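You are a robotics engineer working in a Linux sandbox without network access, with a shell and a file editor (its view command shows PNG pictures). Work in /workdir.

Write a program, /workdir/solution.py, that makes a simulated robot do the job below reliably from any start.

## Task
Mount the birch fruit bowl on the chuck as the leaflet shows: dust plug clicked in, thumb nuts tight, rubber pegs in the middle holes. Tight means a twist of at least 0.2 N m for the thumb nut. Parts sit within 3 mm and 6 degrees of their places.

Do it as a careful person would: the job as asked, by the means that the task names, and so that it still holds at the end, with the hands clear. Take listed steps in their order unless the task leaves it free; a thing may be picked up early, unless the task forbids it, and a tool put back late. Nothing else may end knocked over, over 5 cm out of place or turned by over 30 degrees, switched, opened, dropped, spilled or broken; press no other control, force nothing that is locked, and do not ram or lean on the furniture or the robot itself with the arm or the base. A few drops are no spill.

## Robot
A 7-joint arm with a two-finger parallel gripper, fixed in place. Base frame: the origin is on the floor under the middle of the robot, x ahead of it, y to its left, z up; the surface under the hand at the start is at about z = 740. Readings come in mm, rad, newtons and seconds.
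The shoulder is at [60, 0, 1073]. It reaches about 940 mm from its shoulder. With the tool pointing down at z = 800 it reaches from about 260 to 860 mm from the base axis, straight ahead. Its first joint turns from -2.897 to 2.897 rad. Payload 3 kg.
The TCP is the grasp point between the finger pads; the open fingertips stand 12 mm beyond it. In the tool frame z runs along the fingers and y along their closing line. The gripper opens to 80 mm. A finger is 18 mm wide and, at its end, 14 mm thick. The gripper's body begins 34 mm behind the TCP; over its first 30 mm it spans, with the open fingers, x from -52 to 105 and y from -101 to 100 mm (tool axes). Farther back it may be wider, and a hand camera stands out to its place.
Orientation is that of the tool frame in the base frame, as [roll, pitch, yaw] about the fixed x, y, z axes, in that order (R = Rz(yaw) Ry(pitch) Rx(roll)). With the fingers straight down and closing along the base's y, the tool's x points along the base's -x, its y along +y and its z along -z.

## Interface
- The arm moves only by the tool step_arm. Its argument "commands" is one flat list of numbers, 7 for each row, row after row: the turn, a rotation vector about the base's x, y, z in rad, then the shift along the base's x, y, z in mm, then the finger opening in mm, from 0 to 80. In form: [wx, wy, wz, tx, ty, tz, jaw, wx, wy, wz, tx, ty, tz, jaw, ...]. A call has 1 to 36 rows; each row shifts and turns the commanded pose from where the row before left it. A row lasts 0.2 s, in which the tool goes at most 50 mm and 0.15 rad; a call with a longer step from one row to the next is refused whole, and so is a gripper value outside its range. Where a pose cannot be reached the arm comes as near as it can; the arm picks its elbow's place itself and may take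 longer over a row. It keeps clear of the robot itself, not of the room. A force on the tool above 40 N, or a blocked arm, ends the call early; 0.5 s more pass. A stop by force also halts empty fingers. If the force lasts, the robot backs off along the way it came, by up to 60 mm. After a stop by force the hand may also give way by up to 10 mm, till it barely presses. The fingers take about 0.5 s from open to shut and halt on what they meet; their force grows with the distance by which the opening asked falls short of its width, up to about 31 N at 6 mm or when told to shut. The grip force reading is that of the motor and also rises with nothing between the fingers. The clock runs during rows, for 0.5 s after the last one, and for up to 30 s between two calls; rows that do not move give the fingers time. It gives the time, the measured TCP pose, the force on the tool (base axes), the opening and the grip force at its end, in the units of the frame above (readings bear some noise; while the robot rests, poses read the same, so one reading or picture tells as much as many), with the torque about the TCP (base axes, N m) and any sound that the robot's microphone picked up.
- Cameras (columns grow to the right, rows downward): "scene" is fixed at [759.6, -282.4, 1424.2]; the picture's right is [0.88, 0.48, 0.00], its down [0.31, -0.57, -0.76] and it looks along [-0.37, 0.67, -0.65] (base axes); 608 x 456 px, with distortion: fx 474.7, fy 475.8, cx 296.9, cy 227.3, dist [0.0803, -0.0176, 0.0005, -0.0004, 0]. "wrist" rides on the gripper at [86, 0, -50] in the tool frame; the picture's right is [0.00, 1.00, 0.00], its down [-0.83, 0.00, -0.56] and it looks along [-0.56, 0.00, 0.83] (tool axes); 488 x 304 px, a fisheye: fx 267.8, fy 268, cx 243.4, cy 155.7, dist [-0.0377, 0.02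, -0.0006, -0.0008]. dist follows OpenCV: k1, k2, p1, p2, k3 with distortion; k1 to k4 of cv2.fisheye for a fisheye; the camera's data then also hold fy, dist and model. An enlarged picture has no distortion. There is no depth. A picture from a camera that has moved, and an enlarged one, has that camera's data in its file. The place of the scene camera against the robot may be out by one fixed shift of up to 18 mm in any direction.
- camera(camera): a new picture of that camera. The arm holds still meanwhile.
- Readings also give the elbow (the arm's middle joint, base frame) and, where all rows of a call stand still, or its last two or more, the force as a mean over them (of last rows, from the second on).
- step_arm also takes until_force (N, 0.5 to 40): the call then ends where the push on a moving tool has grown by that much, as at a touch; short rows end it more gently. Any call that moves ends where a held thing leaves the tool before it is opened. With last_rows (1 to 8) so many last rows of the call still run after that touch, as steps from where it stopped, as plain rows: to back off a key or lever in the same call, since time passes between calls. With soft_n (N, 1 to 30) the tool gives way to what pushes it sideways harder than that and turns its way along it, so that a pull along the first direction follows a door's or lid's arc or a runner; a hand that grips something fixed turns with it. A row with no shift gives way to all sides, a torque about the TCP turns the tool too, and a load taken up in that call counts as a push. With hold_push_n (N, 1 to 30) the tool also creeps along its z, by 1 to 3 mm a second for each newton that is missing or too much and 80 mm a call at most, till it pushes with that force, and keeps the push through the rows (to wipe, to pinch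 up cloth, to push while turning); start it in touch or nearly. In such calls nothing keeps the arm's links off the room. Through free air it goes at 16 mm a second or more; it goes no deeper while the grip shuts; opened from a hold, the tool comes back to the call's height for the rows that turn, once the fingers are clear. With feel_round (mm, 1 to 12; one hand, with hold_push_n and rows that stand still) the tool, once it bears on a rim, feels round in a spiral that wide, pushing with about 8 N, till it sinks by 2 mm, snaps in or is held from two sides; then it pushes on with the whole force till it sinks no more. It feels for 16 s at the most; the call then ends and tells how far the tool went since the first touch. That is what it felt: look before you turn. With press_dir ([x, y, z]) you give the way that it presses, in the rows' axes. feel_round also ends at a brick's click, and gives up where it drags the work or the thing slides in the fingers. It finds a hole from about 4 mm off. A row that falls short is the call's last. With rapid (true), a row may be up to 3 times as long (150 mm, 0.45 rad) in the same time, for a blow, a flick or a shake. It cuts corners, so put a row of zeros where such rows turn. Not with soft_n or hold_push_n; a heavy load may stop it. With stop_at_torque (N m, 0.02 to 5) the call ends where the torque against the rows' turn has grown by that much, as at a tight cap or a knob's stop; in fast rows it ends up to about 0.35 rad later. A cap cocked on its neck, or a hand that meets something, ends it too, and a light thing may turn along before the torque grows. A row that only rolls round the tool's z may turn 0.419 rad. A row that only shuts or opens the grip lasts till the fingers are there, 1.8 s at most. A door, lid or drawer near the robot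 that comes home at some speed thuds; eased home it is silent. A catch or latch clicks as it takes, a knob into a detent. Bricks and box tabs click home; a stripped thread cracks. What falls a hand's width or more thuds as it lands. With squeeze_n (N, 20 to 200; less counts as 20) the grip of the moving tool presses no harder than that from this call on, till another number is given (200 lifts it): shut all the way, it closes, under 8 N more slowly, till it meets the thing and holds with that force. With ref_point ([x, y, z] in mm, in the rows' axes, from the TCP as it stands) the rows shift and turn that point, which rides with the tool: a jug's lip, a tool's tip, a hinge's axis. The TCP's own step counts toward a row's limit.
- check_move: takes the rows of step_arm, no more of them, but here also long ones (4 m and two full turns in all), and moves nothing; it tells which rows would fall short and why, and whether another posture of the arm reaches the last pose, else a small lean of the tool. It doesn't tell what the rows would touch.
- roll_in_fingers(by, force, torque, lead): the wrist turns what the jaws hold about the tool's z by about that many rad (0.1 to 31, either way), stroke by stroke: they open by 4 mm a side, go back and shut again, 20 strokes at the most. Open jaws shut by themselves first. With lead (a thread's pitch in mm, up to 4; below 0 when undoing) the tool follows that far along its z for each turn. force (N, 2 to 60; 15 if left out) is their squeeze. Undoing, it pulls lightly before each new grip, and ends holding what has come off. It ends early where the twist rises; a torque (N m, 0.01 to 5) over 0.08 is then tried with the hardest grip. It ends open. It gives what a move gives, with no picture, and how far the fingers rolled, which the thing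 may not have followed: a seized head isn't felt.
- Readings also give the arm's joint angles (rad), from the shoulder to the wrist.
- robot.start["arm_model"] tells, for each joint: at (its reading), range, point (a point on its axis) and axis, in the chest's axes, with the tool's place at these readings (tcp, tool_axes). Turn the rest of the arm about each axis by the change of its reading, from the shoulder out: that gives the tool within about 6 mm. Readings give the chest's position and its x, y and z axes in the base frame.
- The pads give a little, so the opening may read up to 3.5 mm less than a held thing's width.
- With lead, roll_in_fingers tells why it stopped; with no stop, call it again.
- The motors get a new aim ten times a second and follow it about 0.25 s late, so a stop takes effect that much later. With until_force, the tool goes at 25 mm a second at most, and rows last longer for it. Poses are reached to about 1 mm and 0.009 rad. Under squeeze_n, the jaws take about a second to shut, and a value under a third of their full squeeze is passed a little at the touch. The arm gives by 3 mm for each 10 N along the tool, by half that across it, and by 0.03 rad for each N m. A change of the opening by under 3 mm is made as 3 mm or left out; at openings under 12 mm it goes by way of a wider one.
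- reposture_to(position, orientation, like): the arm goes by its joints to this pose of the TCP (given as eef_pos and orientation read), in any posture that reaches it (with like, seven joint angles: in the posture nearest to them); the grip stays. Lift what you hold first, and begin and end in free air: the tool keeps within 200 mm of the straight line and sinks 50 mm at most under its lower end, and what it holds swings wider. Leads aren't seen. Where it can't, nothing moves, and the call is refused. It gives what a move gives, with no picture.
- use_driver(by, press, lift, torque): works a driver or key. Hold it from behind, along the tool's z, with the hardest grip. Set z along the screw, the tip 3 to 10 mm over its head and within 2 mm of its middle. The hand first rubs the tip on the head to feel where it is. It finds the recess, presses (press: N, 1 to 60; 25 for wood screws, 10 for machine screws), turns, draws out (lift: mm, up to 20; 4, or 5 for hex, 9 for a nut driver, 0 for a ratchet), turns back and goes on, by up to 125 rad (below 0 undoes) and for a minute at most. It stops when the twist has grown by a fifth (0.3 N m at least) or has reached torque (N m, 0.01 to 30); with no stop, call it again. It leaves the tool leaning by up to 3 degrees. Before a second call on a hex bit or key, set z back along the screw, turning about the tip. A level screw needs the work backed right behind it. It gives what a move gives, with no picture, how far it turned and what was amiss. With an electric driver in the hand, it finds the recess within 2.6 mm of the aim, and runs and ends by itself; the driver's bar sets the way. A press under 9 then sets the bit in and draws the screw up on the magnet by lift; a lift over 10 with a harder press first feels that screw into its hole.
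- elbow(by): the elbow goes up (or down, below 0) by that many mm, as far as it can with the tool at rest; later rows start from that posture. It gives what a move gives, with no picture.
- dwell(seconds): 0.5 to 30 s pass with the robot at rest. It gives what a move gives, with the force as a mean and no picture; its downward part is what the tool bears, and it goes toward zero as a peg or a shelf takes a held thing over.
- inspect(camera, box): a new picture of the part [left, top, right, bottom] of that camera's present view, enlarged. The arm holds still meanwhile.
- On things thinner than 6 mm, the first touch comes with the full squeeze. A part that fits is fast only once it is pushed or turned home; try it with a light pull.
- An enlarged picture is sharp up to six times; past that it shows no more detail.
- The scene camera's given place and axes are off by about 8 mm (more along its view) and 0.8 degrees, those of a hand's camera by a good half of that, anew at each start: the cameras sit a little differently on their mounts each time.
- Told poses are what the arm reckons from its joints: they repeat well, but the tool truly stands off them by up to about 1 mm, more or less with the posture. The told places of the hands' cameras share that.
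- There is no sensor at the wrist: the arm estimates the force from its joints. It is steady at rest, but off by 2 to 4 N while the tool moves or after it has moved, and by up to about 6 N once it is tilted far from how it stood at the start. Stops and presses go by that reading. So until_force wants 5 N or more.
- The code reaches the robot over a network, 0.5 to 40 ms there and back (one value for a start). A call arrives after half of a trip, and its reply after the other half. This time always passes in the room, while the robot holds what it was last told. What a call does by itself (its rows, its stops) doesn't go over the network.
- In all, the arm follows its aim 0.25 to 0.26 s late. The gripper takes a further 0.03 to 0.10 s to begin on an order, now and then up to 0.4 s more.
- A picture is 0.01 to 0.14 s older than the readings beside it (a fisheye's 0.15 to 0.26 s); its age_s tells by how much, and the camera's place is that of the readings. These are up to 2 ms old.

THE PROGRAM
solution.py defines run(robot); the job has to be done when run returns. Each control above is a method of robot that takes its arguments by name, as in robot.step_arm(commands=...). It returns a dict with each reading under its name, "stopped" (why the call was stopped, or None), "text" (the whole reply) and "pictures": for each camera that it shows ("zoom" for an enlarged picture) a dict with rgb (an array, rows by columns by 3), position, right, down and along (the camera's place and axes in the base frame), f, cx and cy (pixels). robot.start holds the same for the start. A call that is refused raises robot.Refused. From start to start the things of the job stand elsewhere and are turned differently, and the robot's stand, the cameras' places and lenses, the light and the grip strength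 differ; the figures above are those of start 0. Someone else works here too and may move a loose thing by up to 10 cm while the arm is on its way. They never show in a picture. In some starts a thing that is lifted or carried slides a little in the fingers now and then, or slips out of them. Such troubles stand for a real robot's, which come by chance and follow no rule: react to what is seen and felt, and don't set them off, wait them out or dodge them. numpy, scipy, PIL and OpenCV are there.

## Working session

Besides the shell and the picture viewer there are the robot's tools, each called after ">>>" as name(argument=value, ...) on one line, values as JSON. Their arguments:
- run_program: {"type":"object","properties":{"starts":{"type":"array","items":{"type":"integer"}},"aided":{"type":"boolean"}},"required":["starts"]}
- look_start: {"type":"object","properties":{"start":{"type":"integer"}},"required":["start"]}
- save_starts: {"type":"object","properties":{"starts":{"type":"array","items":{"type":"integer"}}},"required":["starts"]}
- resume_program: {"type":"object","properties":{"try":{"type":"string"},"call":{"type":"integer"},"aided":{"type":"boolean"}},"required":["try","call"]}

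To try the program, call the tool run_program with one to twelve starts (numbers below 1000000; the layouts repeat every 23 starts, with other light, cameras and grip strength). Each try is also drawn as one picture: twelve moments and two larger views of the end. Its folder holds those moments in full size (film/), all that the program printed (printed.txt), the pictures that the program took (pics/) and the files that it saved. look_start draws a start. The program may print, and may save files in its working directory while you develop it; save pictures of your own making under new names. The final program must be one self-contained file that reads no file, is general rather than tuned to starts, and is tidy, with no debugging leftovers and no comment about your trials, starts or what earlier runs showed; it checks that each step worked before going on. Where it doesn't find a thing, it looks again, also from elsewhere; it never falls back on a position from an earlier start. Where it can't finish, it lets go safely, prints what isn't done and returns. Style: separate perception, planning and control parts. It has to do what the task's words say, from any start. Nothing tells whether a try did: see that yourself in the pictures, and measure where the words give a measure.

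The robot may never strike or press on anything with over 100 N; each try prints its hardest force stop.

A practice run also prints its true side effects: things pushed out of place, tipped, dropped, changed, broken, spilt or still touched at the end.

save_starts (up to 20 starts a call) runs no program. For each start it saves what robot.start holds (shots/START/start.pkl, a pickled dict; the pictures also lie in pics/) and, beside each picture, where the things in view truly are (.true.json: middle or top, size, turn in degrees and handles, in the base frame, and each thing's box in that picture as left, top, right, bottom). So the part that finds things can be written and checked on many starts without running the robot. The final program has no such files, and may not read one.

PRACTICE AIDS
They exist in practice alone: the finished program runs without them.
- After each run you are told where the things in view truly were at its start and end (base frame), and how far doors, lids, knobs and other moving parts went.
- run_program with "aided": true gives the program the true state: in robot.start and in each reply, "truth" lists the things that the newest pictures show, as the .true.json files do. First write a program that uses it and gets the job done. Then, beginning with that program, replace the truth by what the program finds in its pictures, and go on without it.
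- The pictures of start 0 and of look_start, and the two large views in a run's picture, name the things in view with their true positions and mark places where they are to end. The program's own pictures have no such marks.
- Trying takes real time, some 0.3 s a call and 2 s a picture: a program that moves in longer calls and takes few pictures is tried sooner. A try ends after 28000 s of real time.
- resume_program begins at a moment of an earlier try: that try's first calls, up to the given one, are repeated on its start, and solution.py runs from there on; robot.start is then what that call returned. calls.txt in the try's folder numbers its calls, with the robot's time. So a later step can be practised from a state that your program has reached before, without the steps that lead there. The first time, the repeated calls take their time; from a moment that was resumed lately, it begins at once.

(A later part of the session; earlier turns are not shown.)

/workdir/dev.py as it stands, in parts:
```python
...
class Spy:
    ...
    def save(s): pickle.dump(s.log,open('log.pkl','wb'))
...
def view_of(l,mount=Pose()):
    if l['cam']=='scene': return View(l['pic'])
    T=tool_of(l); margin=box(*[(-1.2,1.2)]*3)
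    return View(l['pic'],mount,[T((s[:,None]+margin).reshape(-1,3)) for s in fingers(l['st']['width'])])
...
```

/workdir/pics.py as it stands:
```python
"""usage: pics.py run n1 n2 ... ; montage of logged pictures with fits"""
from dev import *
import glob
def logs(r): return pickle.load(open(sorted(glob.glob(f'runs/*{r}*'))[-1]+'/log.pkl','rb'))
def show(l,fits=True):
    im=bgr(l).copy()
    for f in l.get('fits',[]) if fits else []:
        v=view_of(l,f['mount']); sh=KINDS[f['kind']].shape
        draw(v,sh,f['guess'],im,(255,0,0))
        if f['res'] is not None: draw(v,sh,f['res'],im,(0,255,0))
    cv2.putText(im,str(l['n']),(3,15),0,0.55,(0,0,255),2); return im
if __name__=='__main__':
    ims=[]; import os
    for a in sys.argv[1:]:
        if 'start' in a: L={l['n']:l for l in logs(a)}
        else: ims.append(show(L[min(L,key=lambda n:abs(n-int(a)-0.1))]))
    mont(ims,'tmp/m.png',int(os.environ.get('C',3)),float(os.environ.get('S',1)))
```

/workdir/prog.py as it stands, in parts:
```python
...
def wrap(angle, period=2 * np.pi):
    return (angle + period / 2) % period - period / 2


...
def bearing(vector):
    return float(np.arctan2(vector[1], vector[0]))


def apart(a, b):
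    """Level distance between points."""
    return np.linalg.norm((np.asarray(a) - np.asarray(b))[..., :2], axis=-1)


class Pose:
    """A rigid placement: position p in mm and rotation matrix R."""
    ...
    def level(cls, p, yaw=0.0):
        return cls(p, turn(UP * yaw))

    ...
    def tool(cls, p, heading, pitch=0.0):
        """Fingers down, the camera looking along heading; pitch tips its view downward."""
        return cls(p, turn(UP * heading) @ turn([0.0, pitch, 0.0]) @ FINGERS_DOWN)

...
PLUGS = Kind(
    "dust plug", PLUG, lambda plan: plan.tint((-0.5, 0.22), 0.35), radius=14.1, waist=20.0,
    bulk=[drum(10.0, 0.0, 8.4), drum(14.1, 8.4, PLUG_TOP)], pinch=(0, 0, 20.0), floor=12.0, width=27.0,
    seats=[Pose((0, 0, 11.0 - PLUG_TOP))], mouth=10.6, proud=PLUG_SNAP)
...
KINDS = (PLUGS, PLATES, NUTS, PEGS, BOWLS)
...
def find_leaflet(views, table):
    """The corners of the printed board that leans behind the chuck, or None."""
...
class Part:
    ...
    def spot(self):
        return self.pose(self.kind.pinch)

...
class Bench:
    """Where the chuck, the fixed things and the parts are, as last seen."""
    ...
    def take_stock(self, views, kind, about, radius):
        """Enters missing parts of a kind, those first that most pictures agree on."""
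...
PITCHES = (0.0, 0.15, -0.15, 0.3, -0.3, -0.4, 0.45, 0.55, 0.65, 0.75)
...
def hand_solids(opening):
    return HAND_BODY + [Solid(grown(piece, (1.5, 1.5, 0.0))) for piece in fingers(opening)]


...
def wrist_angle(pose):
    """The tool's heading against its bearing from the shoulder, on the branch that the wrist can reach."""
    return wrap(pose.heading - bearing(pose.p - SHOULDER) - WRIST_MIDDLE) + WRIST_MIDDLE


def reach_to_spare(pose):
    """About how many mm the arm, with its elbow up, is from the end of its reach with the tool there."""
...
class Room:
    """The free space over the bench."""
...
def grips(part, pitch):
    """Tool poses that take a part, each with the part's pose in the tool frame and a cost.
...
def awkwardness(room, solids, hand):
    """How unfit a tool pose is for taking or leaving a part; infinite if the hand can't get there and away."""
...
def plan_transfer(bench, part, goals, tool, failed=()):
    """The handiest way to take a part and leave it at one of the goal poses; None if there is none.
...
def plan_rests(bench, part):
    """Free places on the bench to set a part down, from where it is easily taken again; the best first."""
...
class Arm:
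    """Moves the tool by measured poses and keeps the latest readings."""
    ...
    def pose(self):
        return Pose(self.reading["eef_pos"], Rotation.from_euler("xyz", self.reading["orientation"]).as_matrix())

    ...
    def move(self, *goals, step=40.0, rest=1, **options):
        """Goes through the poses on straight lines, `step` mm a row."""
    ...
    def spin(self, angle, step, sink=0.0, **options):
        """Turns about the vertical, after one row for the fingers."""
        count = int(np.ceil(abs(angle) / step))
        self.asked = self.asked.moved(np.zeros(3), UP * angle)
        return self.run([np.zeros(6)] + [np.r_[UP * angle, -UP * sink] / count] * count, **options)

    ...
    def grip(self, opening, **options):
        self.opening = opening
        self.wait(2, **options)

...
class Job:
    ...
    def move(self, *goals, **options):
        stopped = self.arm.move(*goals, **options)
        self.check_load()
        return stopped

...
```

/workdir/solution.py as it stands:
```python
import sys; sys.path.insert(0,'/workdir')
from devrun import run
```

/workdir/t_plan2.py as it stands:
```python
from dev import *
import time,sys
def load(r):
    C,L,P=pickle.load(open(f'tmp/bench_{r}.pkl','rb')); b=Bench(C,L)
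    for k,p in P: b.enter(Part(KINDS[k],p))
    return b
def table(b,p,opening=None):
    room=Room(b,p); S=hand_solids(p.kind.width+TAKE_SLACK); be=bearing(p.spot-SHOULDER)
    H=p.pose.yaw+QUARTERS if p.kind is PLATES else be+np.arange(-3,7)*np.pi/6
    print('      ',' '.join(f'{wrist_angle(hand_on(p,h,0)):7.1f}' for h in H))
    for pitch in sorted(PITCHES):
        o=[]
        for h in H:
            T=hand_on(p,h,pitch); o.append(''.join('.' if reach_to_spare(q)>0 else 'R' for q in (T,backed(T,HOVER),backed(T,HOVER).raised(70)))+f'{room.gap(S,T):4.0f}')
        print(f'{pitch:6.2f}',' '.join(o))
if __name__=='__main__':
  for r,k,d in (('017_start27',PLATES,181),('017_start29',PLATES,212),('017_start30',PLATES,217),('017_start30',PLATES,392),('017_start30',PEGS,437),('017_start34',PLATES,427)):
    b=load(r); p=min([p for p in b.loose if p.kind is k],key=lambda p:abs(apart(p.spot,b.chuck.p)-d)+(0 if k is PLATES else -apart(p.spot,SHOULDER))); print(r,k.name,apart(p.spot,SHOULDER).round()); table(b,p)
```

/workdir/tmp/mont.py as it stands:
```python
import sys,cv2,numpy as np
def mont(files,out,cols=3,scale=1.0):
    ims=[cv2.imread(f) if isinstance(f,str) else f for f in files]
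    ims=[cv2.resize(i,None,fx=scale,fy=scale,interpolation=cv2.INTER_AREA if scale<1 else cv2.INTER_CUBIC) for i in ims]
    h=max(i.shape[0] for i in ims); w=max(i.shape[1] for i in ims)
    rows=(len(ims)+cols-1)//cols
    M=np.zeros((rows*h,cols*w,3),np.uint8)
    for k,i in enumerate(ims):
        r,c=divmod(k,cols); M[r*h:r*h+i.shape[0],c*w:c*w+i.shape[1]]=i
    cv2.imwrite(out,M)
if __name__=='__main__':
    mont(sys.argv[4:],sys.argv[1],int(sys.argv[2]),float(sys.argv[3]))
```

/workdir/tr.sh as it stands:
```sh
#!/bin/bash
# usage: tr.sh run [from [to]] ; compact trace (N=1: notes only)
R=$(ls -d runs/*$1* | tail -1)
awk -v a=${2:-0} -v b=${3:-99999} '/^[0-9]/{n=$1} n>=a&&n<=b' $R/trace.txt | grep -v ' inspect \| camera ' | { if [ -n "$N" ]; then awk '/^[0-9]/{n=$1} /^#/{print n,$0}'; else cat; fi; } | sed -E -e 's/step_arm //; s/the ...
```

```bash
cd /workdir && N=1 W=110 ./tr.sh 020_start27 150 260 | head -40; ./tr.sh 020_start27 160 200 | cut -c1-150 | head -40; grep -n "" runs/020_start27/calls.txt | sed -n '160,166p' | cut -c1-150; cat runs/015_start0/solution.py | head -60
```

```text
150 # HELD thumb nut [(0.83,0.62),(0.83,0.62)] [-0.45 -0.41 0.46] [0. 0. 0.]
150 # CHUCK [(0.87,0.53)] [-0.37 -0.09 0.57] 4
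154 # LOWER short -1.1
156 # PLACED thumb nut [(0.94,1.0),(0.94,1.0),(0.95,1.0)] [ 0.65 0.26 -0.25] 3
195 # PLACED thumb nut [(0.92,1.0),(0.92,1.0),(0.92,1.0)] [0.65 0.34 0.18] 3
195 # NEXT thumb nut [ 463. -259. 760.] 
197 # SIGHT thumb nut True [ 460.64 -258.04 760. ] [(0.94,1.0)]
197 # PLAN c0 pitch 0.00 w 0.3 -> 0.1 out 0 goal [598. -3. 836.]
202 # HELD thumb nut [(0.93,0.62),(0.93,0.63)] [-1.08 -0.46 0.39] [ 0. -1. 0.]
202 # CHUCK [(0.88,0.53)] [-0.73 -0.52 0.68] 3
206 # LOWER short -1.2
208 # PLACED thumb nut [(0.92,1.0),(0.92,1.0),(0.92,1.0)] [ 0.36 0.05 -0.07] 1
249 # PLACED thumb nut [(0.94,1.0),(0.95,1.0),(0.95,1.0)] [ 0.02 0.43 -0.31] 3
249 # NEXT thumb nut [ 491. -319. 760.] 
251 # SIGHT thumb nut True [ 489.86 -319.44 760. ] [(0.97,1.0)]
251 # PLAN c0 pitch 0.00 w 0.6 -> 0.4 out 0 goal [544. -57. 836.]
256 # HELD thumb nut [(0.67,0.61),(0.7,0.61)] [-0.16 -0.22 0.29] [-0. -1. -0.]
256 # CHUCK [(0.71,0.72)] [ 0.05 -0.5 0.05] 2
259 # LOWER short 0.1
160 4r d=[-0.2,-0.6,-34.1] j=34 {'until_force': 8.0} -> t 342.7 [597.8,-57.5,859.4] F [-1.0,-1.5,1.9] w 34.0 0.0 
161 13r d=[0.0,0.0,-0.7] j=0 {'stop_at_torque': 0.22} -> t 346.0 [597.0,-56.4,859.0] F [-3.8,3.5,1.7] w 24.8 25.3 
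162 13r d=[0.0,0.0,0.0] j=34 -> t 349.6 [597.7,-57.8,858.6] F [-0.4,-1.0,-0.4] w 33.7 0.2 
163 1r d=[-0.0,0.6,0.9] j=34 -> t 350.3 [597.9,-56.6,859.6] F [-0.1,-1.2,0.9] w 33.7 0.0 
164 13r d=[0.0,0.0,-0.7] j=0 {'stop_at_torque': 0.22} -> t 355.3 [597.0,-56.6,858.9] F [-3.3,-1.1,3.4] w 24.8 25.3 
165 13r d=[0.0,0.0,0.0] j=34 -> t 359.1 [597.1,-56.9,858.4] F [-2.0,-1.4,1.0] w 34.0 0.1 
166 1r d=[0.6,-0.3,1.1] j=34 -> t 359.8 [598.4,-57.4,859.4] F [-2.0,-0.9,0.9] w 34.0 0.0 
167 13r d=[0.0,0.0,-0.7] j=0 {'stop_at_torque': 0.22} -> t 363.2 [597.1,-56.1,858.7] F [-7.3,1.1,3.2] w 25.1 25.6 
168 13r d=[0.0,0.0,0.0] j=34 -> t 366.9 [598.3,-57.1,858.5] F [-0.7,-0.9,-0.4] w 34.0 0.0 
169 1r d=[-0.6,-0.1,1.0] j=34 -> t 367.7 [598.2,-57.1,858.4] F [-0.5,-2.7,0.7] w 34.0 0.0 
170 13r d=[0.0,0.0,-0.7] j=0 {'stop_at_torque': 0.22} -> t 371.4 [597.0,-56.1,858.4] F [-1.9,0.1,3.1] w 24.8 24.9 
171 13r d=[0.0,0.0,0.0] j=34 -> t 374.9 [597.6,-57.5,858.1] F [-0.4,-1.9,0.6] w 34.0 0.2 
172 1r d=[0.1,0.3,1.4] j=34 -> t 375.6 [597.5,-57.1,859.2] F [-0.3,-2.5,0.4] w 34.0 0.0 
173 13r d=[0.0,0.0,-0.7] j=0 {'stop_at_torque': 0.22} -> t 380.6 [597.0,-57.0,858.6] F [-4.1,0.0,0.8] w 24.8 25.2 
174 13r d=[0.0,0.0,0.0] j=34 -> t 383.9 [597.9,-56.6,858.2] F [0.6,-0.1,-0.1] w 33.7 0.1 
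175 1r d=[-0.2,-0.6,1.3] j=34 -> t 384.7 [598.0,-57.7,859.3] F [-0.5,-0.9,-1.1] w 33.7 0.0 
176 13r d=[0.0,0.0,-0.7] j=0 {'stop_at_torque': 0.22} -> t 386.1 [597.9,-57.7,859.3] F [-1.3,-0.4,1.2] w 24.4 24.8 ['stopped in row 4: the torque grew
177 2r d=[0.0,0.0,0.0] j=34 -> t 387.2 [598.0,-57.6,859.5] F [-0.4,-0.3,0.8] w 33.7 0.0 
178 1r d=[-0.3,0.4,0.0] j=34 -> t 388.0 [597.8,-57.9,859.4] F [-1.0,0.5,0.2] w 33.7 0.1 
179 36r d=[0.0,0.0,-0.6] j=0 {'stop_at_torque': 0.22} -> t 396.3 [596.8,-56.6,858.9] F [-3.3,1.0,1.4] w 24.8 25.1 
180 4r d=[0.0,0.0,-0.1] j=0 {'stop_at_torque': 0.22} -> t 397.7 [597.1,-56.5,858.8] F [-2.6,2.4,-0.6] w 24.8 25.1 
181 13r d=[0.0,0.0,0.0] j=34 -> t 401.0 [597.2,-57.5,859.5] F [0.4,-0.4,-0.5] w 34.0 0.1 
182 1r d=[0.5,0.3,0.0] j=34 -> t 401.8 [598.6,-56.7,859.5] F [-0.3,-0.5,-0.6] w 34.0 0.1 
183 13r d=[0.0,0.0,-0.7] j=0 {'stop_at_torque': 0.22} -> t 405.5 [597.1,-56.1,858.6] F [-3.0,1.7,3.5] w 24.8 25.4 
184 13r d=[0.0,0.0,0.0] j=34 -> t 409.1 [598.0,-56.5,857.8] F [-1.7,0.0,-0.4] w 34.0 0.1 
185 1r d=[-0.3,-0.7,1.7] j=34 -> t 409.9 [597.5,-58.0,860.1] F [-1.2,-1.4,-0.1] w 34.0 0.0 
186 13r d=[0.0,0.0,-0.7] j=0 {'stop_at_torque': 0.22} -> t 414.0 [597.4,-56.5,859.1] F [-2.8,3.0,2.6] w 24.8 25.0 
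187 13r d=[0.0,0.0,0.0] j=34 -> t 417.8 [597.7,-57.6,858.6] F [-1.0,-0.8,0.6] w 33.7 0.1 
188 1r d=[-0.0,0.4,0.9] j=34 -> t 418.5 [597.5,-57.9,859.8] F [-0.3,-0.7,0.2] w 33.7 0.1 
189 13r d=[0.0,0.0,-0.7] j=0 {'stop_at_torque': 0.22} -> t 420.3 [597.3,-57.6,859.7] F [0.3,-0.7,1.0] w 24.8 25.5 ['stopped in row 4: the torque grew 
190 4r d=[0.0,0.0,0.0] j=34 -> t 421.9 [597.2,-57.4,859.8] F [-1.4,-2.0,-0.6] w 33.7 0.0 
191 1r d=[0.5,0.2,-0.3] j=34 -> t 422.6 [598.2,-57.9,859.8] F [-1.7,-0.1,0.5] w 33.7 0.0 
192 36r d=[0.0,0.0,-0.6] j=0 {'stop_at_torque': 0.22} -> t 425.4 [597.9,-58.0,859.7] F [-1.6,-1.5,0.9] w 24.8 24.9 ['stopped in row 7: the torque grew
193 18r d=[0.0,0.0,0.0] j=0 -> t 429.6 [597.0,-57.2,859.4] F [-3.3,1.5,0.8] w 24.8 24.8 
194 2r d=[0.0,0.0,0.0] j=34 -> t 430.7 [597.9,-58.3,859.9] F [0.4,-1.4,-0.5] w 33.7 0.1 
195 4r d=[0.1,-0.1,55.0] j=34 -> t 432.1 [598.0,-58.4,914.7] F [-1.0,-1.1,0.2] w 33.7 0.0 
# PLACED thumb nut [(0.92,1.0),(0.92,1.0),(0.92,1.0)] [0.65 0.34 0.18] 3
# NEXT thumb nut [ 463. -259. 760.] 
197 13r d=[-134.8,-201.0,-93.7] j=41 -> t 436.0 [463.3,-259.6,821.3] F [-0.3,-0.8,0.5] w 40.6 0.0 
# SIGHT thumb nut True [ 460.64 -258.04 760. ] [(0.94,1.0)]
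160:160 342.7 s step_arm
161:161 346.0 s step_arm
162:162 349.6 s step_arm
163:163 350.3 s step_arm
164:164 355.3 s step_arm
165:165 359.1 s step_arm
166:166 359.8 s step_arm
import sys; sys.path.insert(0,'/workdir')
from dev import *
def rows(n,ang,dz,jaw,xy=(0,0)): return [0,0,-ang/n,xy[0]/n,xy[1]/n,dz/n,jaw]*n
def run(robot):
    s=Spy(robot); a=Arm(s); a.mount,C=cal0(); a.opening=33
    try:
        def call(c,**k): a.reading=s.step_arm(commands=[float(x) for x in c],**k); return a.reading
        def truth():
            r=s.camera(camera='wrist'); return [t['yaw'] for t in r.get('truth',[]) if 'nut' in t['name'] and t['centre'][2]>800]
        a.shift((0,0,857.5-a.pose.p[2]),step=3,rest=2); a.grip(0); y0=a.pose.yaw
        def rep(tag): print(tag,round(np.degrees(y0-a.pose.yaw),1),truth(),'Tz',a.reading['wrist_torque'][2],'w',a.width,a.reading['stopped'] and a.reading['stopped'][:25])
        rep('start')
        for k in range(24):
            call(rows(2,0.07,0,0)); rep('cw')
        for k in range(8):
            call(rows(2,-0.05,0,0)); rep('ccw')
        call(rows(4,-0.5,0,0)); rep('loose')
        for th in (0.1,0.15,0.2,0.25,0.3,0.35,0.4,0.5):
            call(rows(30,1.2 if th<0.3 else 0.6,0,0),stop_at_torque=th); rep(th)
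        call(rows(6,-1.0,0,0)); rep('loose'); a.grip(33)
        a.reading=s.roll_in_fingers(by=3,force=30,torque=0.25,lead=1.0); print(a.reading['text'].split('chest axes')[1],a.reading['stopped'],a.reading['t']); rep('roll')
    finally: s.save()
```

```bash
cd /workdir && cat > solution.py <<'E'
import sys; sys.path.insert(0,'/workdir')
from dev import *
def run(robot):
    s=Spy(robot); a=Arm(s); a.opening=34
    try:
        def truth():
            r=s.camera(camera='wrist'); return [(t['yaw'],t['centre'][2]) for t in r.get('truth',[]) if 'nut' in t['name'] and t['centre'][2]>800]
        def tz(n=4):
            v=[]
            for _ in range(n):
                a.reading=s.dwell(seconds=0.5); v.append(a.reading['wrist_torque'][2])
            return v
        start=a.pose
        print('rest',tz(6),truth()); print(a.reading['text'])
        for k in range(11):
            a.opening=0; a.spin(-4.6,0.385,sink=0.7); w=a.width
            h=tz() if k>6 else [0]; t1=truth()
            a.grip(34); o=tz() if k>6 else [0]
            print(k,w,h,o,round(np.mean(h)-np.mean(o),3),t1,truth() if k>6 else '')
            a.spin(4.6,0.385); a.move(start,rest=0)
        a.grip(0)
        for k in range(14):
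            a.spin(-0.06,0.03); print('slow',k,round(np.degrees(start.heading-a.pose.heading),1),a.width,round(np.mean(tz(3)),3),truth())
        a.grip(34); print('open',tz(),truth())
        a.move(start)
        a.reading=s.roll_in_fingers(by=3,force=60,torque=0.3,lead=1.0); print(a.reading['text'].split('chest axes')[1],a.reading['stopped'],a.reading['t'],truth())
        a.reading=s.roll_in_fingers(by=3,force=60,torque=0.6,lead=1.0); print(a.reading['text'].split('chest axes')[1],a.reading['stopped'],a.reading['t'],truth())
    finally: s.save()
E
```

```text
(no output)
```

>>> resume_program(try="020_start27", call=160, aided=true)

```text
start 27: the program ran to its end; ended at 576 s after 181 calls; force stops 0; side effects: none; picture: runs/021_start27/film.png
truly, at the start (base frame, mm): jaw plate middle [416.0, 62.0, 750.0], turned 61.0 degrees; jaw plate middle [659.0, 161.0, 750.0], turned 77.0 degrees; jaw plate middle [718.0, 334.0, 750.0], turned 111.0 degrees; jaw plate middle [462.0, 295.0, 750.0], turned -5.0 degrees; rubber peg middle [495.0, -415.0, 761.0], turned -90.0 degrees; rubber peg middle [495.0, -461.0, 761.0], turned -90.0 degrees; rubber peg middle [545.0, -415.0, 761.0], turned -90.0 degrees; rubber peg middle [545.0, -461.0, 761.0], turned -90.0 degrees; rubber peg middle [595.0, -415.0, 761.0], turned -90.0 degrees; rubber peg middle [595.0, -461.0, 761.0], turned -90.0 degrees; rubber peg middle [645.0, -415.0, 761.0], turned -90.0 degrees; rubber peg middle [645.0, -461.0, 761.0], turned -90.0 degrees; birch fruit bowl middle [609.0, -194.0, 772.0], turned -87.0 degrees; dust plug middle [404.0, -121.0, 753.0], turned -46.0 degrees; thumb nut middle [382.0, -173.0, 752.0], turned -90.0 degrees; thumb nut middle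 [474.0, -159.0, 752.0], turned -95.0 degrees
truly, at the end (base frame, mm): jaw plate middle [620.0, -80.0, 832.0], turned -45.0 degrees; jaw plate middle [620.0, 20.0, 832.0], turned 45.0 degrees; jaw plate middle [520.0, 20.0, 832.0], turned 136.0 degrees; jaw plate middle [520.0, -80.0, 832.0], turned -135.0 degrees; rubber peg middle [495.0, -415.0, 761.0], turned -90.0 degrees; rubber peg middle [495.0, -461.0, 761.0], turned -90.0 degrees; rubber peg middle [545.0, -415.0, 761.0], turned -90.0 degrees; rubber peg middle [545.0, -461.0, 761.0], turned -90.0 degrees; rubber peg middle [595.0, -415.0, 761.0], turned -90.0 degrees; rubber peg middle [595.0, -461.0, 761.0], turned -90.0 degrees; rubber peg middle [645.0, -415.0, 761.0], turned -90.0 degrees; rubber peg middle [645.0, -461.0, 761.0], turned -90.0 degrees; birch fruit bowl middle [609.0, -194.0, 772.0], turned -87.0 degrees; dust plug middle [570.0, -30.0, 820.0], turned -68.0 degrees; thumb nut middle [597.0, -57.0, 842.0], turned -76.0 degrees; thumb nut middle [489.0, -319.0, 752.0], turned -109.0 degrees
rest [0.08, 0.08, 0.08, 0.07, 0.07, 0.07] [(-67.0, 848.0)]
t: 349.0
eef_pos: [597.7, -57.3, 859.7]
orientation: [3.138, -0.007, -0.164]
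contact_force: [-1.0, -1.5, 2.0]
mean force: [-1.03, -1.57, 1.92]
wrist_torque: [0.12, -0.09, 0.07]
width: 34.0
grip_force: 0.1
joint angles: [-0.557, 0.353, 0.435, 2.255, -0.278, 0.574, -2.887]
elbow: [231.0, -64.9, 1344.0]
chest position: [0.1, -0.1, 1072.9]
chest axes: [[1.0, 0.0, 0.0], [0.0, 1.0, 0.0], [0.0, 0.0, 1.0]]
0 24.8 [0] [0] 0.0 [(30.0, 848.0)] 
1 24.8 [0] [0] 0.0 [(125.0, 847.0)] 
2 25.1 [0] [0] 0.0 [(-139.0, 846.0)] 
3 24.8 [0] [0] 0.0 [(-38.0, 846.0)] 
4 24.8 [0] [0] 0.0 [(57.0, 845.0)] 
5 24.8 [0] [0] 0.0 [(154.0, 844.0)] 
6 24.4 [0] [0] 0.0 [(-110.0, 843.0)] 
7 24.8 [-0.07, -0.06, -0.07, -0.06] [-0.06, -0.06, -0.07, -0.07] 0.0 [(-14.0, 843.0)] [(-14.0, 843.0)]
8 24.8 [0.0, 0.0, -0.03, -0.06] [-0.06, -0.06, -0.07, -0.06] 0.04 [(-73.0, 842.0)] [(-73.0, 842.0)]
9 24.8 [0.04, 0.01, -0.01, 0.0] [-0.05, -0.05, -0.04, -0.05] 0.058 [(-74.0, 842.0)] [(-74.0, 842.0)]
10 24.8 [0.15, 0.15, 0.15, 0.15] [0.08, 0.08, 0.08, 0.08] 0.07 [(-75.0, 842.0)] [(-75.0, 842.0)]
slow 0 3.2 24.4 0.02 [(-75.0, 842.0)]
slow 1 6.4 24.8 -0.22 [(-75.0, 842.0)]
slow 2 9.8 24.8 -0.077 [(-75.0, 842.0)]
slow 3 13.2 24.8 0.063 [(-75.0, 842.0)]
slow 4 16.7 24.8 -0.093 [(-75.0, 842.0)]
slow 5 20.4 24.8 -0.073 [(-75.0, 842.0)]
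slow 6 23.8 24.8 -0.093 [(-75.0, 842.0)]
slow 7 27.2 24.8 0.043 [(-75.0, 842.0)]
slow 8 30.7 24.8 -0.16 [(-75.0, 842.0)]
slow 9 33.9 24.8 -0.06 [(-75.0, 842.0)]
slow 10 37.4 24.4 -0.15 [(-75.0, 842.0)]
slow 11 40.9 24.8 -0.017 [(-75.0, 842.0)]
slow 12 44.2 24.8 0.023 [(-75.0, 842.0)]
slow 13 47.9 24.4 0.003 [(-75.0, 842.0)]
open [-0.03, -0.03, -0.03, -0.03] [(-75.0, 842.0)]
: [[1.0, 0.0, 0.0], [0.0, 1.0, 0.0], [0.0, 0.0, 1.0]]
fingers rolled: 3.002
strokes: 2 None 557.8 [(-76.0, 842.0)]
: [[1.0, 0.0, 0.0], [0.0, 1.0, 0.0], [0.0, 0.0, 1.0]]
fingers rolled: 3.002
strokes: 3 None 575.9 [(-76.0, 842.0)]
```

```bash
cd /workdir && cat runs/015_start0/printed.txt | cut -c1-140; echo; cat runs/014_start0/printed.txt | cut -c1-140 | head -70
```

```text
start 0.0 [21.0] Tz 0.1 w 24.3 None
cw 3.7 [17.0] Tz 0.06 w 24.3 None
cw 7.9 [13.0] Tz 0.12 w 24.3 None
cw 11.9 [9.0] Tz 0.16 w 24.3 None
cw 16.0 [4.0] Tz 0.13 w 24.3 None
cw 19.9 [0.0] Tz 0.11 w 24.3 None
cw 23.8 [-3.0] Tz 0.11 w 24.3 None
cw 28.0 [-8.0] Tz 0.06 w 24.3 None
cw 31.9 [-12.0] Tz 0.03 w 24.3 None
cw 36.2 [-16.0] Tz 0.04 w 24.3 None
cw 40.3 [-20.0] Tz 0.05 w 24.3 None
cw 43.9 [-24.0] Tz 0.15 w 24.3 None
cw 47.7 [-27.0] Tz 0.22 w 24.3 None
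cw 51.6 [-28.0] Tz 0.22 w 24.3 None
cw 56.0 [-28.0] Tz 0.22 w 24.3 None
cw 59.9 [-28.0] Tz 0.13 w 24.3 None
cw 63.5 [-28.0] Tz 0.16 w 24.7 None
cw 67.5 [-29.0] Tz 0.26 w 24.7 None
cw 71.7 [-31.0] Tz 0.22 w 24.7 None
cw 75.7 [-31.0] Tz 0.22 w 24.7 None
cw 80.0 [-31.0] Tz 0.1 w 25.1 None
cw 84.0 [-31.0] Tz 0.13 w 24.7 None
cw 88.3 [-31.0] Tz 0.01 w 24.7 None
cw 91.7 [-31.0] Tz 0.19 w 24.7 None
cw 95.6 [-31.0] Tz 0.2 w 24.3 None
ccw 93.8 [-31.0] Tz -0.13 w 24.3 None
ccw 90.9 [-31.0] Tz -0.21 w 24.7 None
ccw 88.0 [-31.0] Tz -0.25 w 24.7 None
ccw 85.2 [-28.0] Tz -0.25 w 24.7 None
ccw 82.5 [-25.0] Tz -0.12 w 24.7 None
ccw 79.4 [-22.0] Tz -0.11 w 24.7 None
ccw 76.2 [-19.0] Tz -0.02 w 24.7 None
ccw 73.6 [-17.0] Tz 0.04 w 24.7 None
loose 44.7 [12.0] Tz -0.12 w 24.7 None
0.1 49.2 [8.0] Tz -0.06 w 24.7 stopped in row 3: the tor
0.15 76.4 [-19.0] Tz 0.1 w 24.7 stopped in row 13: the to
0.2 95.3 [-31.0] Tz -0.09 w 24.3 stopped in row 9: the tor
0.25 95.7 [-31.0] Tz 0.04 w 24.3 stopped in row 2: the tor
0.3 129.8 [-32.0] Tz 0.14 w 24.7 None
0.35 164.0 [-33.0] Tz 0.26 w 24.7 None
0.4 199.0 [-33.0] Tz 0.13 w 24.3 None
0.5 -126.9 [-34.0] Tz 0.15 w 24.3 None
loose 176.5 [-8.0] Tz -0.08 w 24.3 None
: [[1.0, 0.0, 0.0], [0.0, 1.0, 0.0], [0.0, 0.0, 1.0]]
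fingers rolled: 0.384
strokes: 2
stopped: the twist at the wrist rose to the torque asked for the twist at the wrist rose to the torque asked for 231.8
roll 205.6 [-31.0] Tz 0.01 w 38.8 the twist at the wrist ro
```

```bash
cd /workdir && ls shots/ 2>/dev/null; python3 -c "
import json
d=json.load(open('start0/pics/000_scene.true.json')) if __import__('os').path.exists('start0/pics/000_scene.true.json') else None
import glob
f=glob.glob('shots/0/pics/*.true.json'); print(f)
d=json.load(open(f[0]))
print(type(d))
L=d if isinstance(d,list) else d.get('things',d)
for t in L:
    if 'nut' in t['name'] or 'chuck' in t['name']: print(t)
" | cut -c1-400
```

```text
0
1
10
11
2
3
4
5
6
7
8
9
['shots/0/pics/000_wrist.true.json', 'shots/0/pics/000_scene.true.json']
<class 'dict'>
{'name': 'thumb nut', 'centre': [368.0, 302.0, 752.0], 'size': [26.0, 26.0, 25.0], 'yaw': -28.0, 'tilt': 0, 'foot_top_z': [740.0, 765.0], 'box': [230, 6, 251, 24]}
{'name': 'thumb nut', 'centre': [405.0, 209.0, 752.0], 'size': [26.0, 26.0, 25.0], 'yaw': -158.0, 'tilt': 0, 'foot_top_z': [740.0, 765.0], 'box': [165, 33, 186, 53]}
```

```bash
cd /workdir && grep -n "stop_at_torque" runs/020_start23/trace.txt | head -2 | cut -c1-120; cat > solution.py <<'E'
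import sys; sys.path.insert(0,'/workdir')
from dev import *
def run(robot):
    s=Spy(robot); a=Arm(s); a.opening=34
    try:
        def truth():
            r=s.camera(camera='wrist'); return [(t['yaw'],t['centre'][2]) for t in r.get('truth',[]) if 'nut' in t['name'] and t['centre'][2]>800]
        start=a.pose
        print('rest',truth())
        for k in range(8):
            a.opening=0; a.spin(-4.6,0.385,sink=0.7); w=a.width
            a.grip(34)
            a.spin(4.6,0.385); a.move(start,rest=0)
        print('8 strokes',truth())
        a.spin(-2.3,0.385); start=a.pose
        a.grip(0); a.spin(-0.75,0.1); print('near',truth()); a.grip(34); a.move(start)
        for th in (0.1,0.15,0.2,0.25,0.3,0.35,0.1,0.15,0.2,0.25,0.3,0.35,0.2,0.25,0.3,0.4):
            a.reading=s.roll_in_fingers(by=1.5,force=60,torque=th,lead=1.0); print(th,a.reading['text'].split('fingers rolled')[1].replace('\n',' ')[:90],a.reading['t'],truth())
            a.opening=34; a.asked=a.pose; a.move(start); a.grip(0); a.spin(0.5,0.1); a.grip(34); a.move(start); print('    loose',truth())
        for k in range(4):
            a.opening=0; a.spin(-2.0,0.385); T=a.reading['wrist_torque'][2]; a.grip(34); print('fast',T,a.reading['wrist_torque'][2],truth()); a.move(start)
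    finally: s.save()
E
```

```text
196:141 step_arm 13r d=[0.0, 0.0, -0.7] j=0 {'stop_at_torque': 0.22} -> t 257.6 [423.1, 491.1, 858.0] [3.138, -0.007, 2.
199:144 step_arm 13r d=[0.0, 0.0, -0.7] j=0 {'stop_at_torque': 0.22} -> t 265.1 [422.4, 491.7, 858.5] [-3.142, -0.007, 2
```

>>> resume_program(try="020_start23", call=140, aided=true)

```text
start 23: the program ran to its end; ended at 671 s after 185 calls; force stops 0; side effects: none; picture: runs/022_start23/film.png
truly, at the start (base frame, mm): jaw plate middle [215.0, 478.0, 750.0], turned 142.0 degrees; jaw plate middle [372.0, 646.0, 750.0], turned 118.0 degrees; jaw plate middle [245.0, 802.0, 750.0], turned -105.0 degrees; jaw plate middle [80.0, 637.0, 750.0], turned -83.0 degrees; rubber peg middle [643.0, 127.0, 761.0], turned -45.0 degrees; rubber peg middle [676.0, 95.0, 761.0], turned -45.0 degrees; rubber peg middle [679.0, 163.0, 761.0], turned -45.0 degrees; rubber peg middle [711.0, 130.0, 761.0], turned -45.0 degrees; rubber peg middle [714.0, 198.0, 761.0], turned -45.0 degrees; rubber peg middle [747.0, 165.0, 761.0], turned -45.0 degrees; rubber peg middle [750.0, 233.0, 761.0], turned -45.0 degrees; rubber peg middle [782.0, 201.0, 761.0], turned -45.0 degrees; birch fruit bowl middle [607.0, 319.0, 772.0], turned -24.0 degrees; dust plug middle [306.0, 394.0, 753.0], turned -93.0 degrees; thumb nut middle [368.0, 302.0, 752.0], turned -28.0 degrees; thumb nut middle [405.0, 209.0, 752.0], turned -158.0 degrees
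truly, at the end (base frame, mm): jaw plate middle [495.0, 452.0, 832.0], turned 0.0 degrees; jaw plate middle [424.0, 523.0, 832.0], turned 90.0 degrees; jaw plate middle [424.0, 382.0, 832.0], turned -90.0 degrees; jaw plate middle [353.0, 453.0, 832.0], turned 180.0 degrees; rubber peg middle [643.0, 127.0, 761.0], turned -45.0 degrees; rubber peg middle [676.0, 95.0, 761.0], turned -45.0 degrees; rubber peg middle [679.0, 163.0, 761.0], turned -45.0 degrees; rubber peg middle [711.0, 130.0, 761.0], turned -45.0 degrees; rubber peg middle [714.0, 198.0, 761.0], turned -45.0 degrees; rubber peg middle [747.0, 165.0, 761.0], turned -45.0 degrees; rubber peg middle [750.0, 233.0, 761.0], turned -45.0 degrees; rubber peg middle [782.0, 201.0, 761.0], turned -45.0 degrees; birch fruit bowl middle [607.0, 319.0, 772.0], turned -24.0 degrees; dust plug middle [424.0, 453.0, 820.0], turned -70.0 degrees; thumb nut middle [424.0, 491.0, 842.0], turned -39.0 degrees; thumb nut middle [405.0, 209.0, 752.0], turned -158.0 degrees
rest [(-31.0, 848.0)]
8 strokes [(17.0, 843.0)]
near [(-25.0, 842.0)]
0.1 : 0.017 strokes: 2 stopped: the twist at the wrist rose to the torque asked for 342.3 [(-27.0, 842.0)]
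    loose [(2.0, 843.0)]
0.15 : 0.367 strokes: 2 stopped: the twist at the wrist rose to the torque asked for 361.3 [(-34.0, 842.0)]
    loose [(-22.0, 842.0)]
0.2 : 0.035 strokes: 2 stopped: the twist at the wrist rose to the torque asked for 380.1 [(-29.0, 842.0)]
    loose [(0.0, 843.0)]
0.25 : 0.367 strokes: 2 stopped: the twist at the wrist rose to the torque asked for 399.2 [(-36.0, 842.0)]
    loose [(-24.0, 842.0)]
0.3 : 0.035 strokes: 2 stopped: the twist at the wrist rose to the torque asked for 418.7 [(-34.0, 842.0)]
    loose [(-22.0, 842.0)]
0.35 : 0.559 strokes: 2 stopped: the twist at the wrist rose to the torque asked for 439.0 [(-35.0, 842.0)]
    loose [(-23.0, 842.0)]
0.1 : 0.035 strokes: 2 stopped: the twist at the wrist rose to the torque asked for 458.7 [(-27.0, 842.0)]
    loose [(2.0, 843.0)]
0.15 : 0.367 strokes: 2 stopped: the twist at the wrist rose to the torque asked for 477.7 [(-34.0, 842.0)]
    loose [(-22.0, 842.0)]
0.2 : 0.017 strokes: 2 stopped: the twist at the wrist rose to the torque asked for 496.8 [(-34.0, 842.0)]
    loose [(-5.0, 843.0)]
0.25 : 0.367 strokes: 2 stopped: the twist at the wrist rose to the torque asked for 515.9 [(-31.0, 842.0)]
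    loose [(-2.0, 843.0)]
0.3 : 0.384 strokes: 2 stopped: the twist at the wrist rose to the torque asked for 535.2 [(-35.0, 842.0)]
    loose [(-23.0, 842.0)]
0.35 : 0.192 strokes: 2 stopped: the twist at the wrist rose to the torque asked for 554.2 [(-35.0, 842.0)]
    loose [(-23.0, 842.0)]
0.2 : 0.017 strokes: 2 stopped: the twist at the wrist rose to the torque asked for 573.1 [(-29.0, 842.0)]
    loose [(0.0, 843.0)]
0.25 : 0.384 strokes: 2 stopped: the twist at the wrist rose to the torque asked for 591.8 [(-35.0, 842.0)]
    loose [(-23.0, 842.0)]
0.3 : 0.192 strokes: 2 stopped: the twist at the wrist rose to the torque asked for 610.9 [(-35.0, 842.0)]
    loose [(-23.0, 842.0)]
0.4 : 1.501 strokes: 3 634.5 [(-37.0, 842.0)]
    loose [(-24.0, 842.0)]
fast 0.11 -0.06 [(-38.0, 842.0)]
fast 0.18 -0.09 [(-39.0, 842.0)]
fast 0.21 -0.22 [(-39.0, 842.0)]
fast 0.24 -0.17 [(-39.0, 842.0)]
```

```bash
cd /workdir
cat t_plan.py; N=1 W=130 ./tr.sh 020_start28 0 160 | grep -v "HELD\|CHUCK\|LOWER" | head -50
```

```text
from t_plan2 import *
def desc(b,p,T): return f"{p.kind.name[-4:]} d{apart(p.spot,b.chuck.p):.0f} r{apart(p.spot,SHOULDER):.0f} "+(f"c{T.cost:.0f} p{np.pi-T.hand.lean:.2f} w{wrist_angle(T.hand):.1f} o{apart(T.way_out[1].p,T.hand.p):.0f}" if T else 'NONE')
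def rest(b,p,tool,out):
    R=plan_rests(b,p); T=plan_transfer(b,p,R,tool); out.append(f'REST{len(R)} '+desc(b,p,T))
    if T: p.pose=T.goal
    return T
def play(b):
    tool=Pose.tool(b.chuck.p+UP*100,bearing(b.chuck.p-SHOULDER))
    for kind in KINDS:
        out=[]; t=time.time()
        while any(p.kind is kind for p in b.loose):
            P=sorted([p for p in b.loose if p.kind is kind],key=lambda p:-apart(p.spot,SHOULDER) if kind is PEGS else apart(p.spot,b.chuck.p))
            for p in P[:8 if kind is PEGS else 1]:
                T=plan_transfer(b,p,b.free_seats(kind),tool)
                if T: break
            if T:
                if kind is PLATES:
                    W=parts_in_the_way(b,p,T.goal,tool)
                    if W and len(out)<8: rest(b,W[0],tool,out); continue
                d=desc(b,p,T)
                if T.cost>15: out.append(d)
                b.loose.remove(p); b.mounted.append(Part(kind,T.goal.raised(-kind.proud)))
            elif not rest(b,P[0],tool,out) or len(out)>8: b.loose.remove(P[0])
        if out: print('  ',f'{time.time()-t:.0f}s',' | '.join(out))
if __name__=='__main__':
  for r in ['016_start23','016_start24','017_start27','017_start29','017_start30','017_start34']:
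    print(r); play(load(r))
41 # STOCK fruit bowl [[612.0,237.0]]
41 # STOCK jaw plate [[449.0,531.0],[85.0,564.0],[257.0,437.0],[283.0,726.0]]
41 # STOCK dust plug [[285.0,296.0]]
41 # STOCK thumb nut [[368.0,336.0],[502.0,41.0],[405.0,281.0],[457.0,79.0]]
41 # STOCK rubber peg [[716.0,127.0],[752.0,163.0],[681.0,91.0],[749.0,94.0],[645.0,56.0],[783.0,130.0],[713.0,58.0],[677.0,23.0]]
41 # MAP mount [-3.23 -1.1 6.11] [-5. -6. 3.] chuck [425.35 381.93 821.43] -0.0033 missing [0,0,0,0,0] fixtures 22
41 # NEXT dust plug [285. 296. 759.] 
43 # SIGHT dust plug True [285.16 296.83 759.43] [(0.98,1.0)]
43 # PLAN c1 pitch 0.00 w 0.1 -> -0.2 out 0 goal [425. 382. 813.]
53 # PLACED dust plug [(0.88,1.0),(0.88,1.0),(0.88,1.0)] [0.45 0.49 0.15] 3
58 # PLACED dust plug [(0.84,1.0),(0.84,1.0),(0.84,1.0)] [ 0.71 0.51 -1.03] 6
58 # NEXT thumb nut [368. 336. 760.] aside
61 # SIGHT thumb nut True [362.59 334.84 759.93] [(0.94,1.0)]
61 # PLAN c41 pitch 0.75 w 3.1 -> 0.4 out 0 goal [405. 137. 739.]
72 # SIGHT thumb nut True [403.75 135.15 759.93] [(0.79,1.0)]
72 # NEXT jaw plate [449. 531. 755.] 
74 # SIGHT jaw plate True [448.88 530.56 755.43] [(1.0,0.97)]
74 # PLAN c11 pitch 0.00 w -0.3 -> 0.7 out 0 goal [425. 382. 821.]
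79 # PRINT jaw plate: the fingers did not shut on the jaw plate
79 # NEXT jaw plate [449. 531. 755.] 
80 # SIGHT jaw plate True [449.58 530.1 755.43] [(1.0,0.97)]
80 # PLAN c11 pitch 0.00 w -0.3 -> 0.7 out 0 goal [425. 382. 821.]
92 # PLACED jaw plate [(0.91,0.95),(0.91,0.95),(0.4,0.95)] [-0.4 -0.31 0.4 ] 2
92 # NEXT jaw plate [257. 437. 755.] aside
94 # SIGHT jaw plate True [256.21 436.33 755.43] [(1.0,0.97)]
94 # PLAN c3 pitch 0.00 w -0.8 -> 0.8 out 0 goal [268. 496. 739.]
105 # SIGHT jaw plate True [210.58 466.32 755.43] [(0.81,0.95)]
105 # NEXT jaw plate [211. 466. 755.] 
108 # SIGHT jaw plate True [210.82 465.87 755.43] [(0.97,0.97)]
108 # PLAN c3 pitch 0.00 w 2.3 -> -0.7 out 0 goal [425. 382. 821.]
119 # PLACED jaw plate [(0.89,0.94),(0.89,0.94),(0.89,0.94)] [ 0.45 0.15 -0.09] 9
119 # NEXT jaw plate [283. 726. 755.] 
121 # SIGHT jaw plate True [282.51 724.41 755.43] [(0.88,0.97)]
121 # PLAN c3 pitch 0.00 w -1.0 -> 2.2 out 0 goal [425. 382. 821.]
132 # PLACED jaw plate [(0.93,0.95),(0.38,0.9),(0.93,0.95)] [ 0.3 -0.8 -0.25] 5
132 # NEXT jaw plate [ 85. 564. 755.] 
134 # SIGHT jaw plate True [ 85.53 563.68 755.43] [(1.0,1.0)]
134 # PLAN c2 pitch 0.00 w -1.4 -> 0.9 out 0 goal [425. 382. 821.]
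145 # PLACED jaw plate [(0.98,0.97),(0.98,0.97),(0.98,0.97)] [-0.63 0.43 -0.62] 4
145 # NEXT thumb nut [404. 135. 760.] 
147 # SIGHT thumb nut True [403.9 136.55 759.93] [(0.94,1.0)]
147 # PLAN c1 pitch 0.00 w 1.2 -> 0.3 out 0 goal [425. 420. 835.]
157 # PLACED thumb nut [(0.9,1.0),(0.88,1.0),(0.91,1.0)] [ 0.18 0.72 -0.59] 2
```

View /workdir/runs/020_start28/film.png

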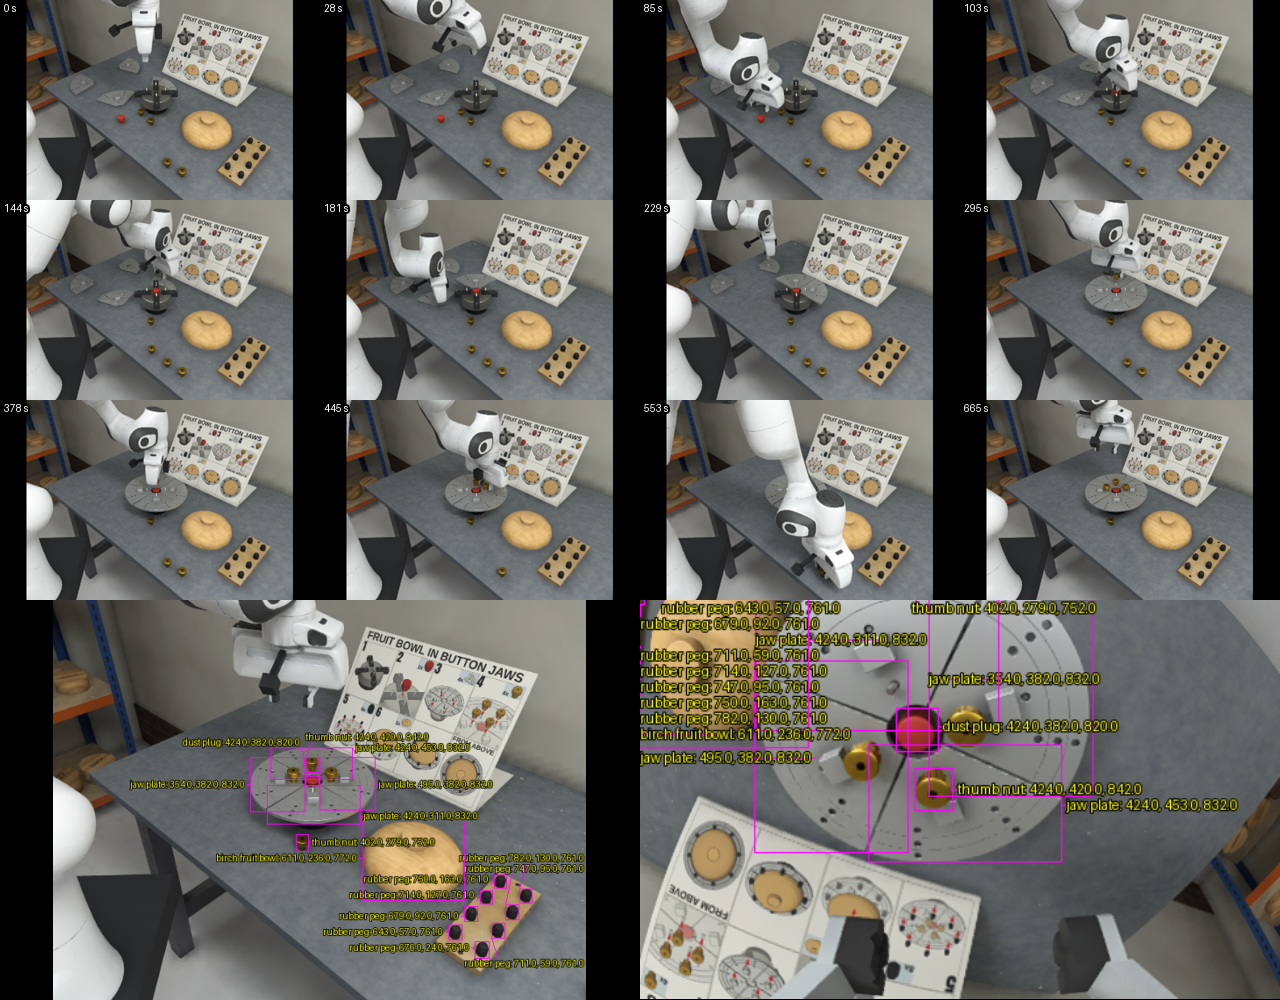

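```bash
cd /workdir && cat > t28.py <<'E'
from t_plan2 import *
from pics import logs
L=logs('020_start28'); ex=[l['extra'] for l in L if l['extra']][0]
mount=Pose(*ex['mount']); C=Pose.level(*ex['chuck'])
V=[view_of(l,mount) for l in L if l['n']<=41 and l['pic']['rgb'].shape[0]==304]
Z=[view_of(l,mount) for l in L if l['n']<=41 and l['pic']['rgb'].shape[0]!=304][:3]
leaf=find_leaflet(Z,C.p[2]-82); b=Bench(C,leaf)
for k in sorted(KINDS,key=lambda k:-k.radius): b.take_stock(V,k,C.p,620)
pickle.dump((C,leaf,[(KINDS.index(p.kind),p.pose) for p in b.loose]),open('tmp/bench_020_start28.pkl','wb'))
for p in b.loose: print(p.kind.name,p.spot.round(),apart(p.spot,C.p).round())
b.loose=[p for p in b.loose if p.kind is not PLUGS and apart(p.spot,[368,336,0])>10]
p=min(b.loose,key=lambda p:apart(p.spot,[405,281,0]))
import prog; prog.PITCHES=PITCHES=(0,0.3,-0.3,-0.4,0.45,0.55,0.65,0.75,0.85)
import t_plan2; t_plan2.PITCHES=PITCHES
table(b,p)
E
python3 t28.py
```

```text
fruit bowl [612. 237. 799.] 237.0
jaw plate [449. 531. 755.] 151.0
jaw plate [ 85. 564. 755.] 386.0
jaw plate [256. 437. 755.] 179.0
jaw plate [283. 726. 755.] 372.0
dust plug [285. 296. 759.] 165.0
thumb nut [363. 336. 760.] 78.0
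thumb nut [404. 279. 760.] 105.0
thumb nut [502.  41. 760.] 349.0
thumb nut [457.  79. 760.] 304.0
rubber peg [749.  94. 763.] 433.0
rubber peg [752. 163. 763.] 393.0
rubber peg [645.  56. 763.] 393.0
rubber peg [716. 127. 763.] 387.0
rubber peg [681.  91. 763.] 387.0
rubber peg [713.  58. 763.] 433.0
rubber peg [783. 130. 763.] 437.0
rubber peg [677.  23. 763.] 438.0
          -1.6    -1.0    -0.5    -0.0     0.5     1.0     1.6     2.1     2.6     3.1
 -0.40 RRR -32 ... -29 ... -24 ... -13 ... -13 ... -14 ... -20 ... -29 ... -35 ... -35
 -0.30 RRR -29 ... -27 ... -24 ... -17 ... -17 ... -15 ... -22 ... -31 ... -34 ... -31
  0.00 ... -32 ... -36 ... -24 ... -27 ... -24 ... -24 ... -32 ... -36 ... -24 ... -20
  0.30 RRR -22 ... -31 ... -34 ... -31 ... -33 ... -35 ... -29 ... -27 ... -24 ... -21
  0.45 RRR -18 ... -30 ... -36 ... -35 ... -35 ... -33 ... -35 ... -30 ... -24 ... -13
  0.55 RRR -13 ... -30 ... -35 ... -35 ... -36 ... -35 ... -36 ... -33 ... -23 ...  -7
  0.65 RRR -10 R.. -30 ... -36 ... -35 ... -36 ... -35 ... -35 ... -35 ... -19 ...  -1
  0.75 RRR  -6 RRR -26 ... -35 ... -36 ... -36 ... -36 ... -35 ... -35 ... -14 ...   4
  0.85 RRR  -2 RRR -24 ... -34 ... -36 ... -42 ... -36 ... -36 ... -34 ... -11 ...   3
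```

```bash
cd /workdir && cat > t28.py <<'E'
from t_plan2 import *
b=load('020_start28'); C=b.chuck
b.loose=[p for p in b.loose if p.kind is not PLUGS and apart(p.spot,[368,336,0])>10]
p=min(b.loose,key=lambda p:apart(p.spot,[405,281,0]))
room=Room(b,p); S=hand_solids(p.kind.width+TAKE_SLACK)
print('radial heading w',wrap(bearing(p.spot-C.p)-bearing(p.spot-SHOULDER)))
for pitch in (0.55,0.65,0.75,0.85):
  for hand,held,_ in grips(p,pitch):
    g=room.gap(S,hand)
    if g>-3: print(pitch,round(wrist_angle(hand),2),round(g,1),round(reach_to_spare(hand)),awkwardness(room,S,hand),[round(room.gap([s],hand)) for s in S])
print(plan_transfer(b,p,plan_rests(b,p),Pose.tool(C.p,0)))
E
python3 t28.py; python3 - <<'E'
import pickle
d=pickle.load(open('/workdir/shots/0/start.pkl','rb'))
for j in d['arm_model']['joints'] if 'joints' in d['arm_model'] else d['arm_model']: print(j)
print(d['arm_model'].keys() if isinstance(d['arm_model'],dict) else '')
E
```

```text
radial heading w -2.4598067930942253
0.65 2.98 -2.4 21 inf [-2, 16, -2, 25, 10, 15, 10, 25]
0.65 3.25 -1.0 -1 inf [8, 16, -1, 25, 10, 23, 10, 25]
0.65 3.51 -1.1 -50 inf [8, 16, -1, 25, 10, 25, 10, 25]
0.75 2.98 -0.5 19 inf [-1, 10, 3, 25, 9, 17, 10, 24]
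0.75 3.25 4.4 -2 inf [12, 10, 4, 25, 10, 24, 10, 24]
0.75 3.51 4.7 -54 inf [12, 10, 5, 25, 10, 24, 10, 24]
0.75 3.77 3.3 -104 inf [12, 10, 3, 25, 10, 24, 10, 24]
0.75 -2.25 -0.3 -128 inf [10, 10, 0, 25, 10, 24, 10, 24]
0.75 -1.98 0.8 -115 inf [4, 10, 1, 25, 10, 24, 10, 19]
0.75 -1.72 -2.6 -97 inf [-3, 10, -2, 25, 10, 24, 10, 11]
0.85 2.98 1.4 17 16.31039685399815 [1, 3, 9, 25, 8, 17, 10, 22]
0.85 3.25 3.3 -3 inf [15, 3, 10, 25, 10, 22, 10, 22]
0.85 3.51 3.3 -58 inf [15, 3, 10, 25, 10, 22, 10, 22]
0.85 3.77 3.3 -111 inf [15, 3, 10, 25, 10, 22, 10, 22]
0.85 -2.24 3.3 -136 inf [9, 3, 6, 25, 10, 22, 10, 22]
0.85 -1.98 2.0 -125 inf [2, 3, 3, 25, 10, 22, 10, 21]
0.85 -1.72 1.2 -107 inf [1, 3, 2, 25, 10, 22, 10, 14]
None
at
range
point
axis
slides
tcp
tool_axes
dict_keys(['at', 'range', 'point', 'axis', 'slides', 'tcp', 'tool_axes'])
```

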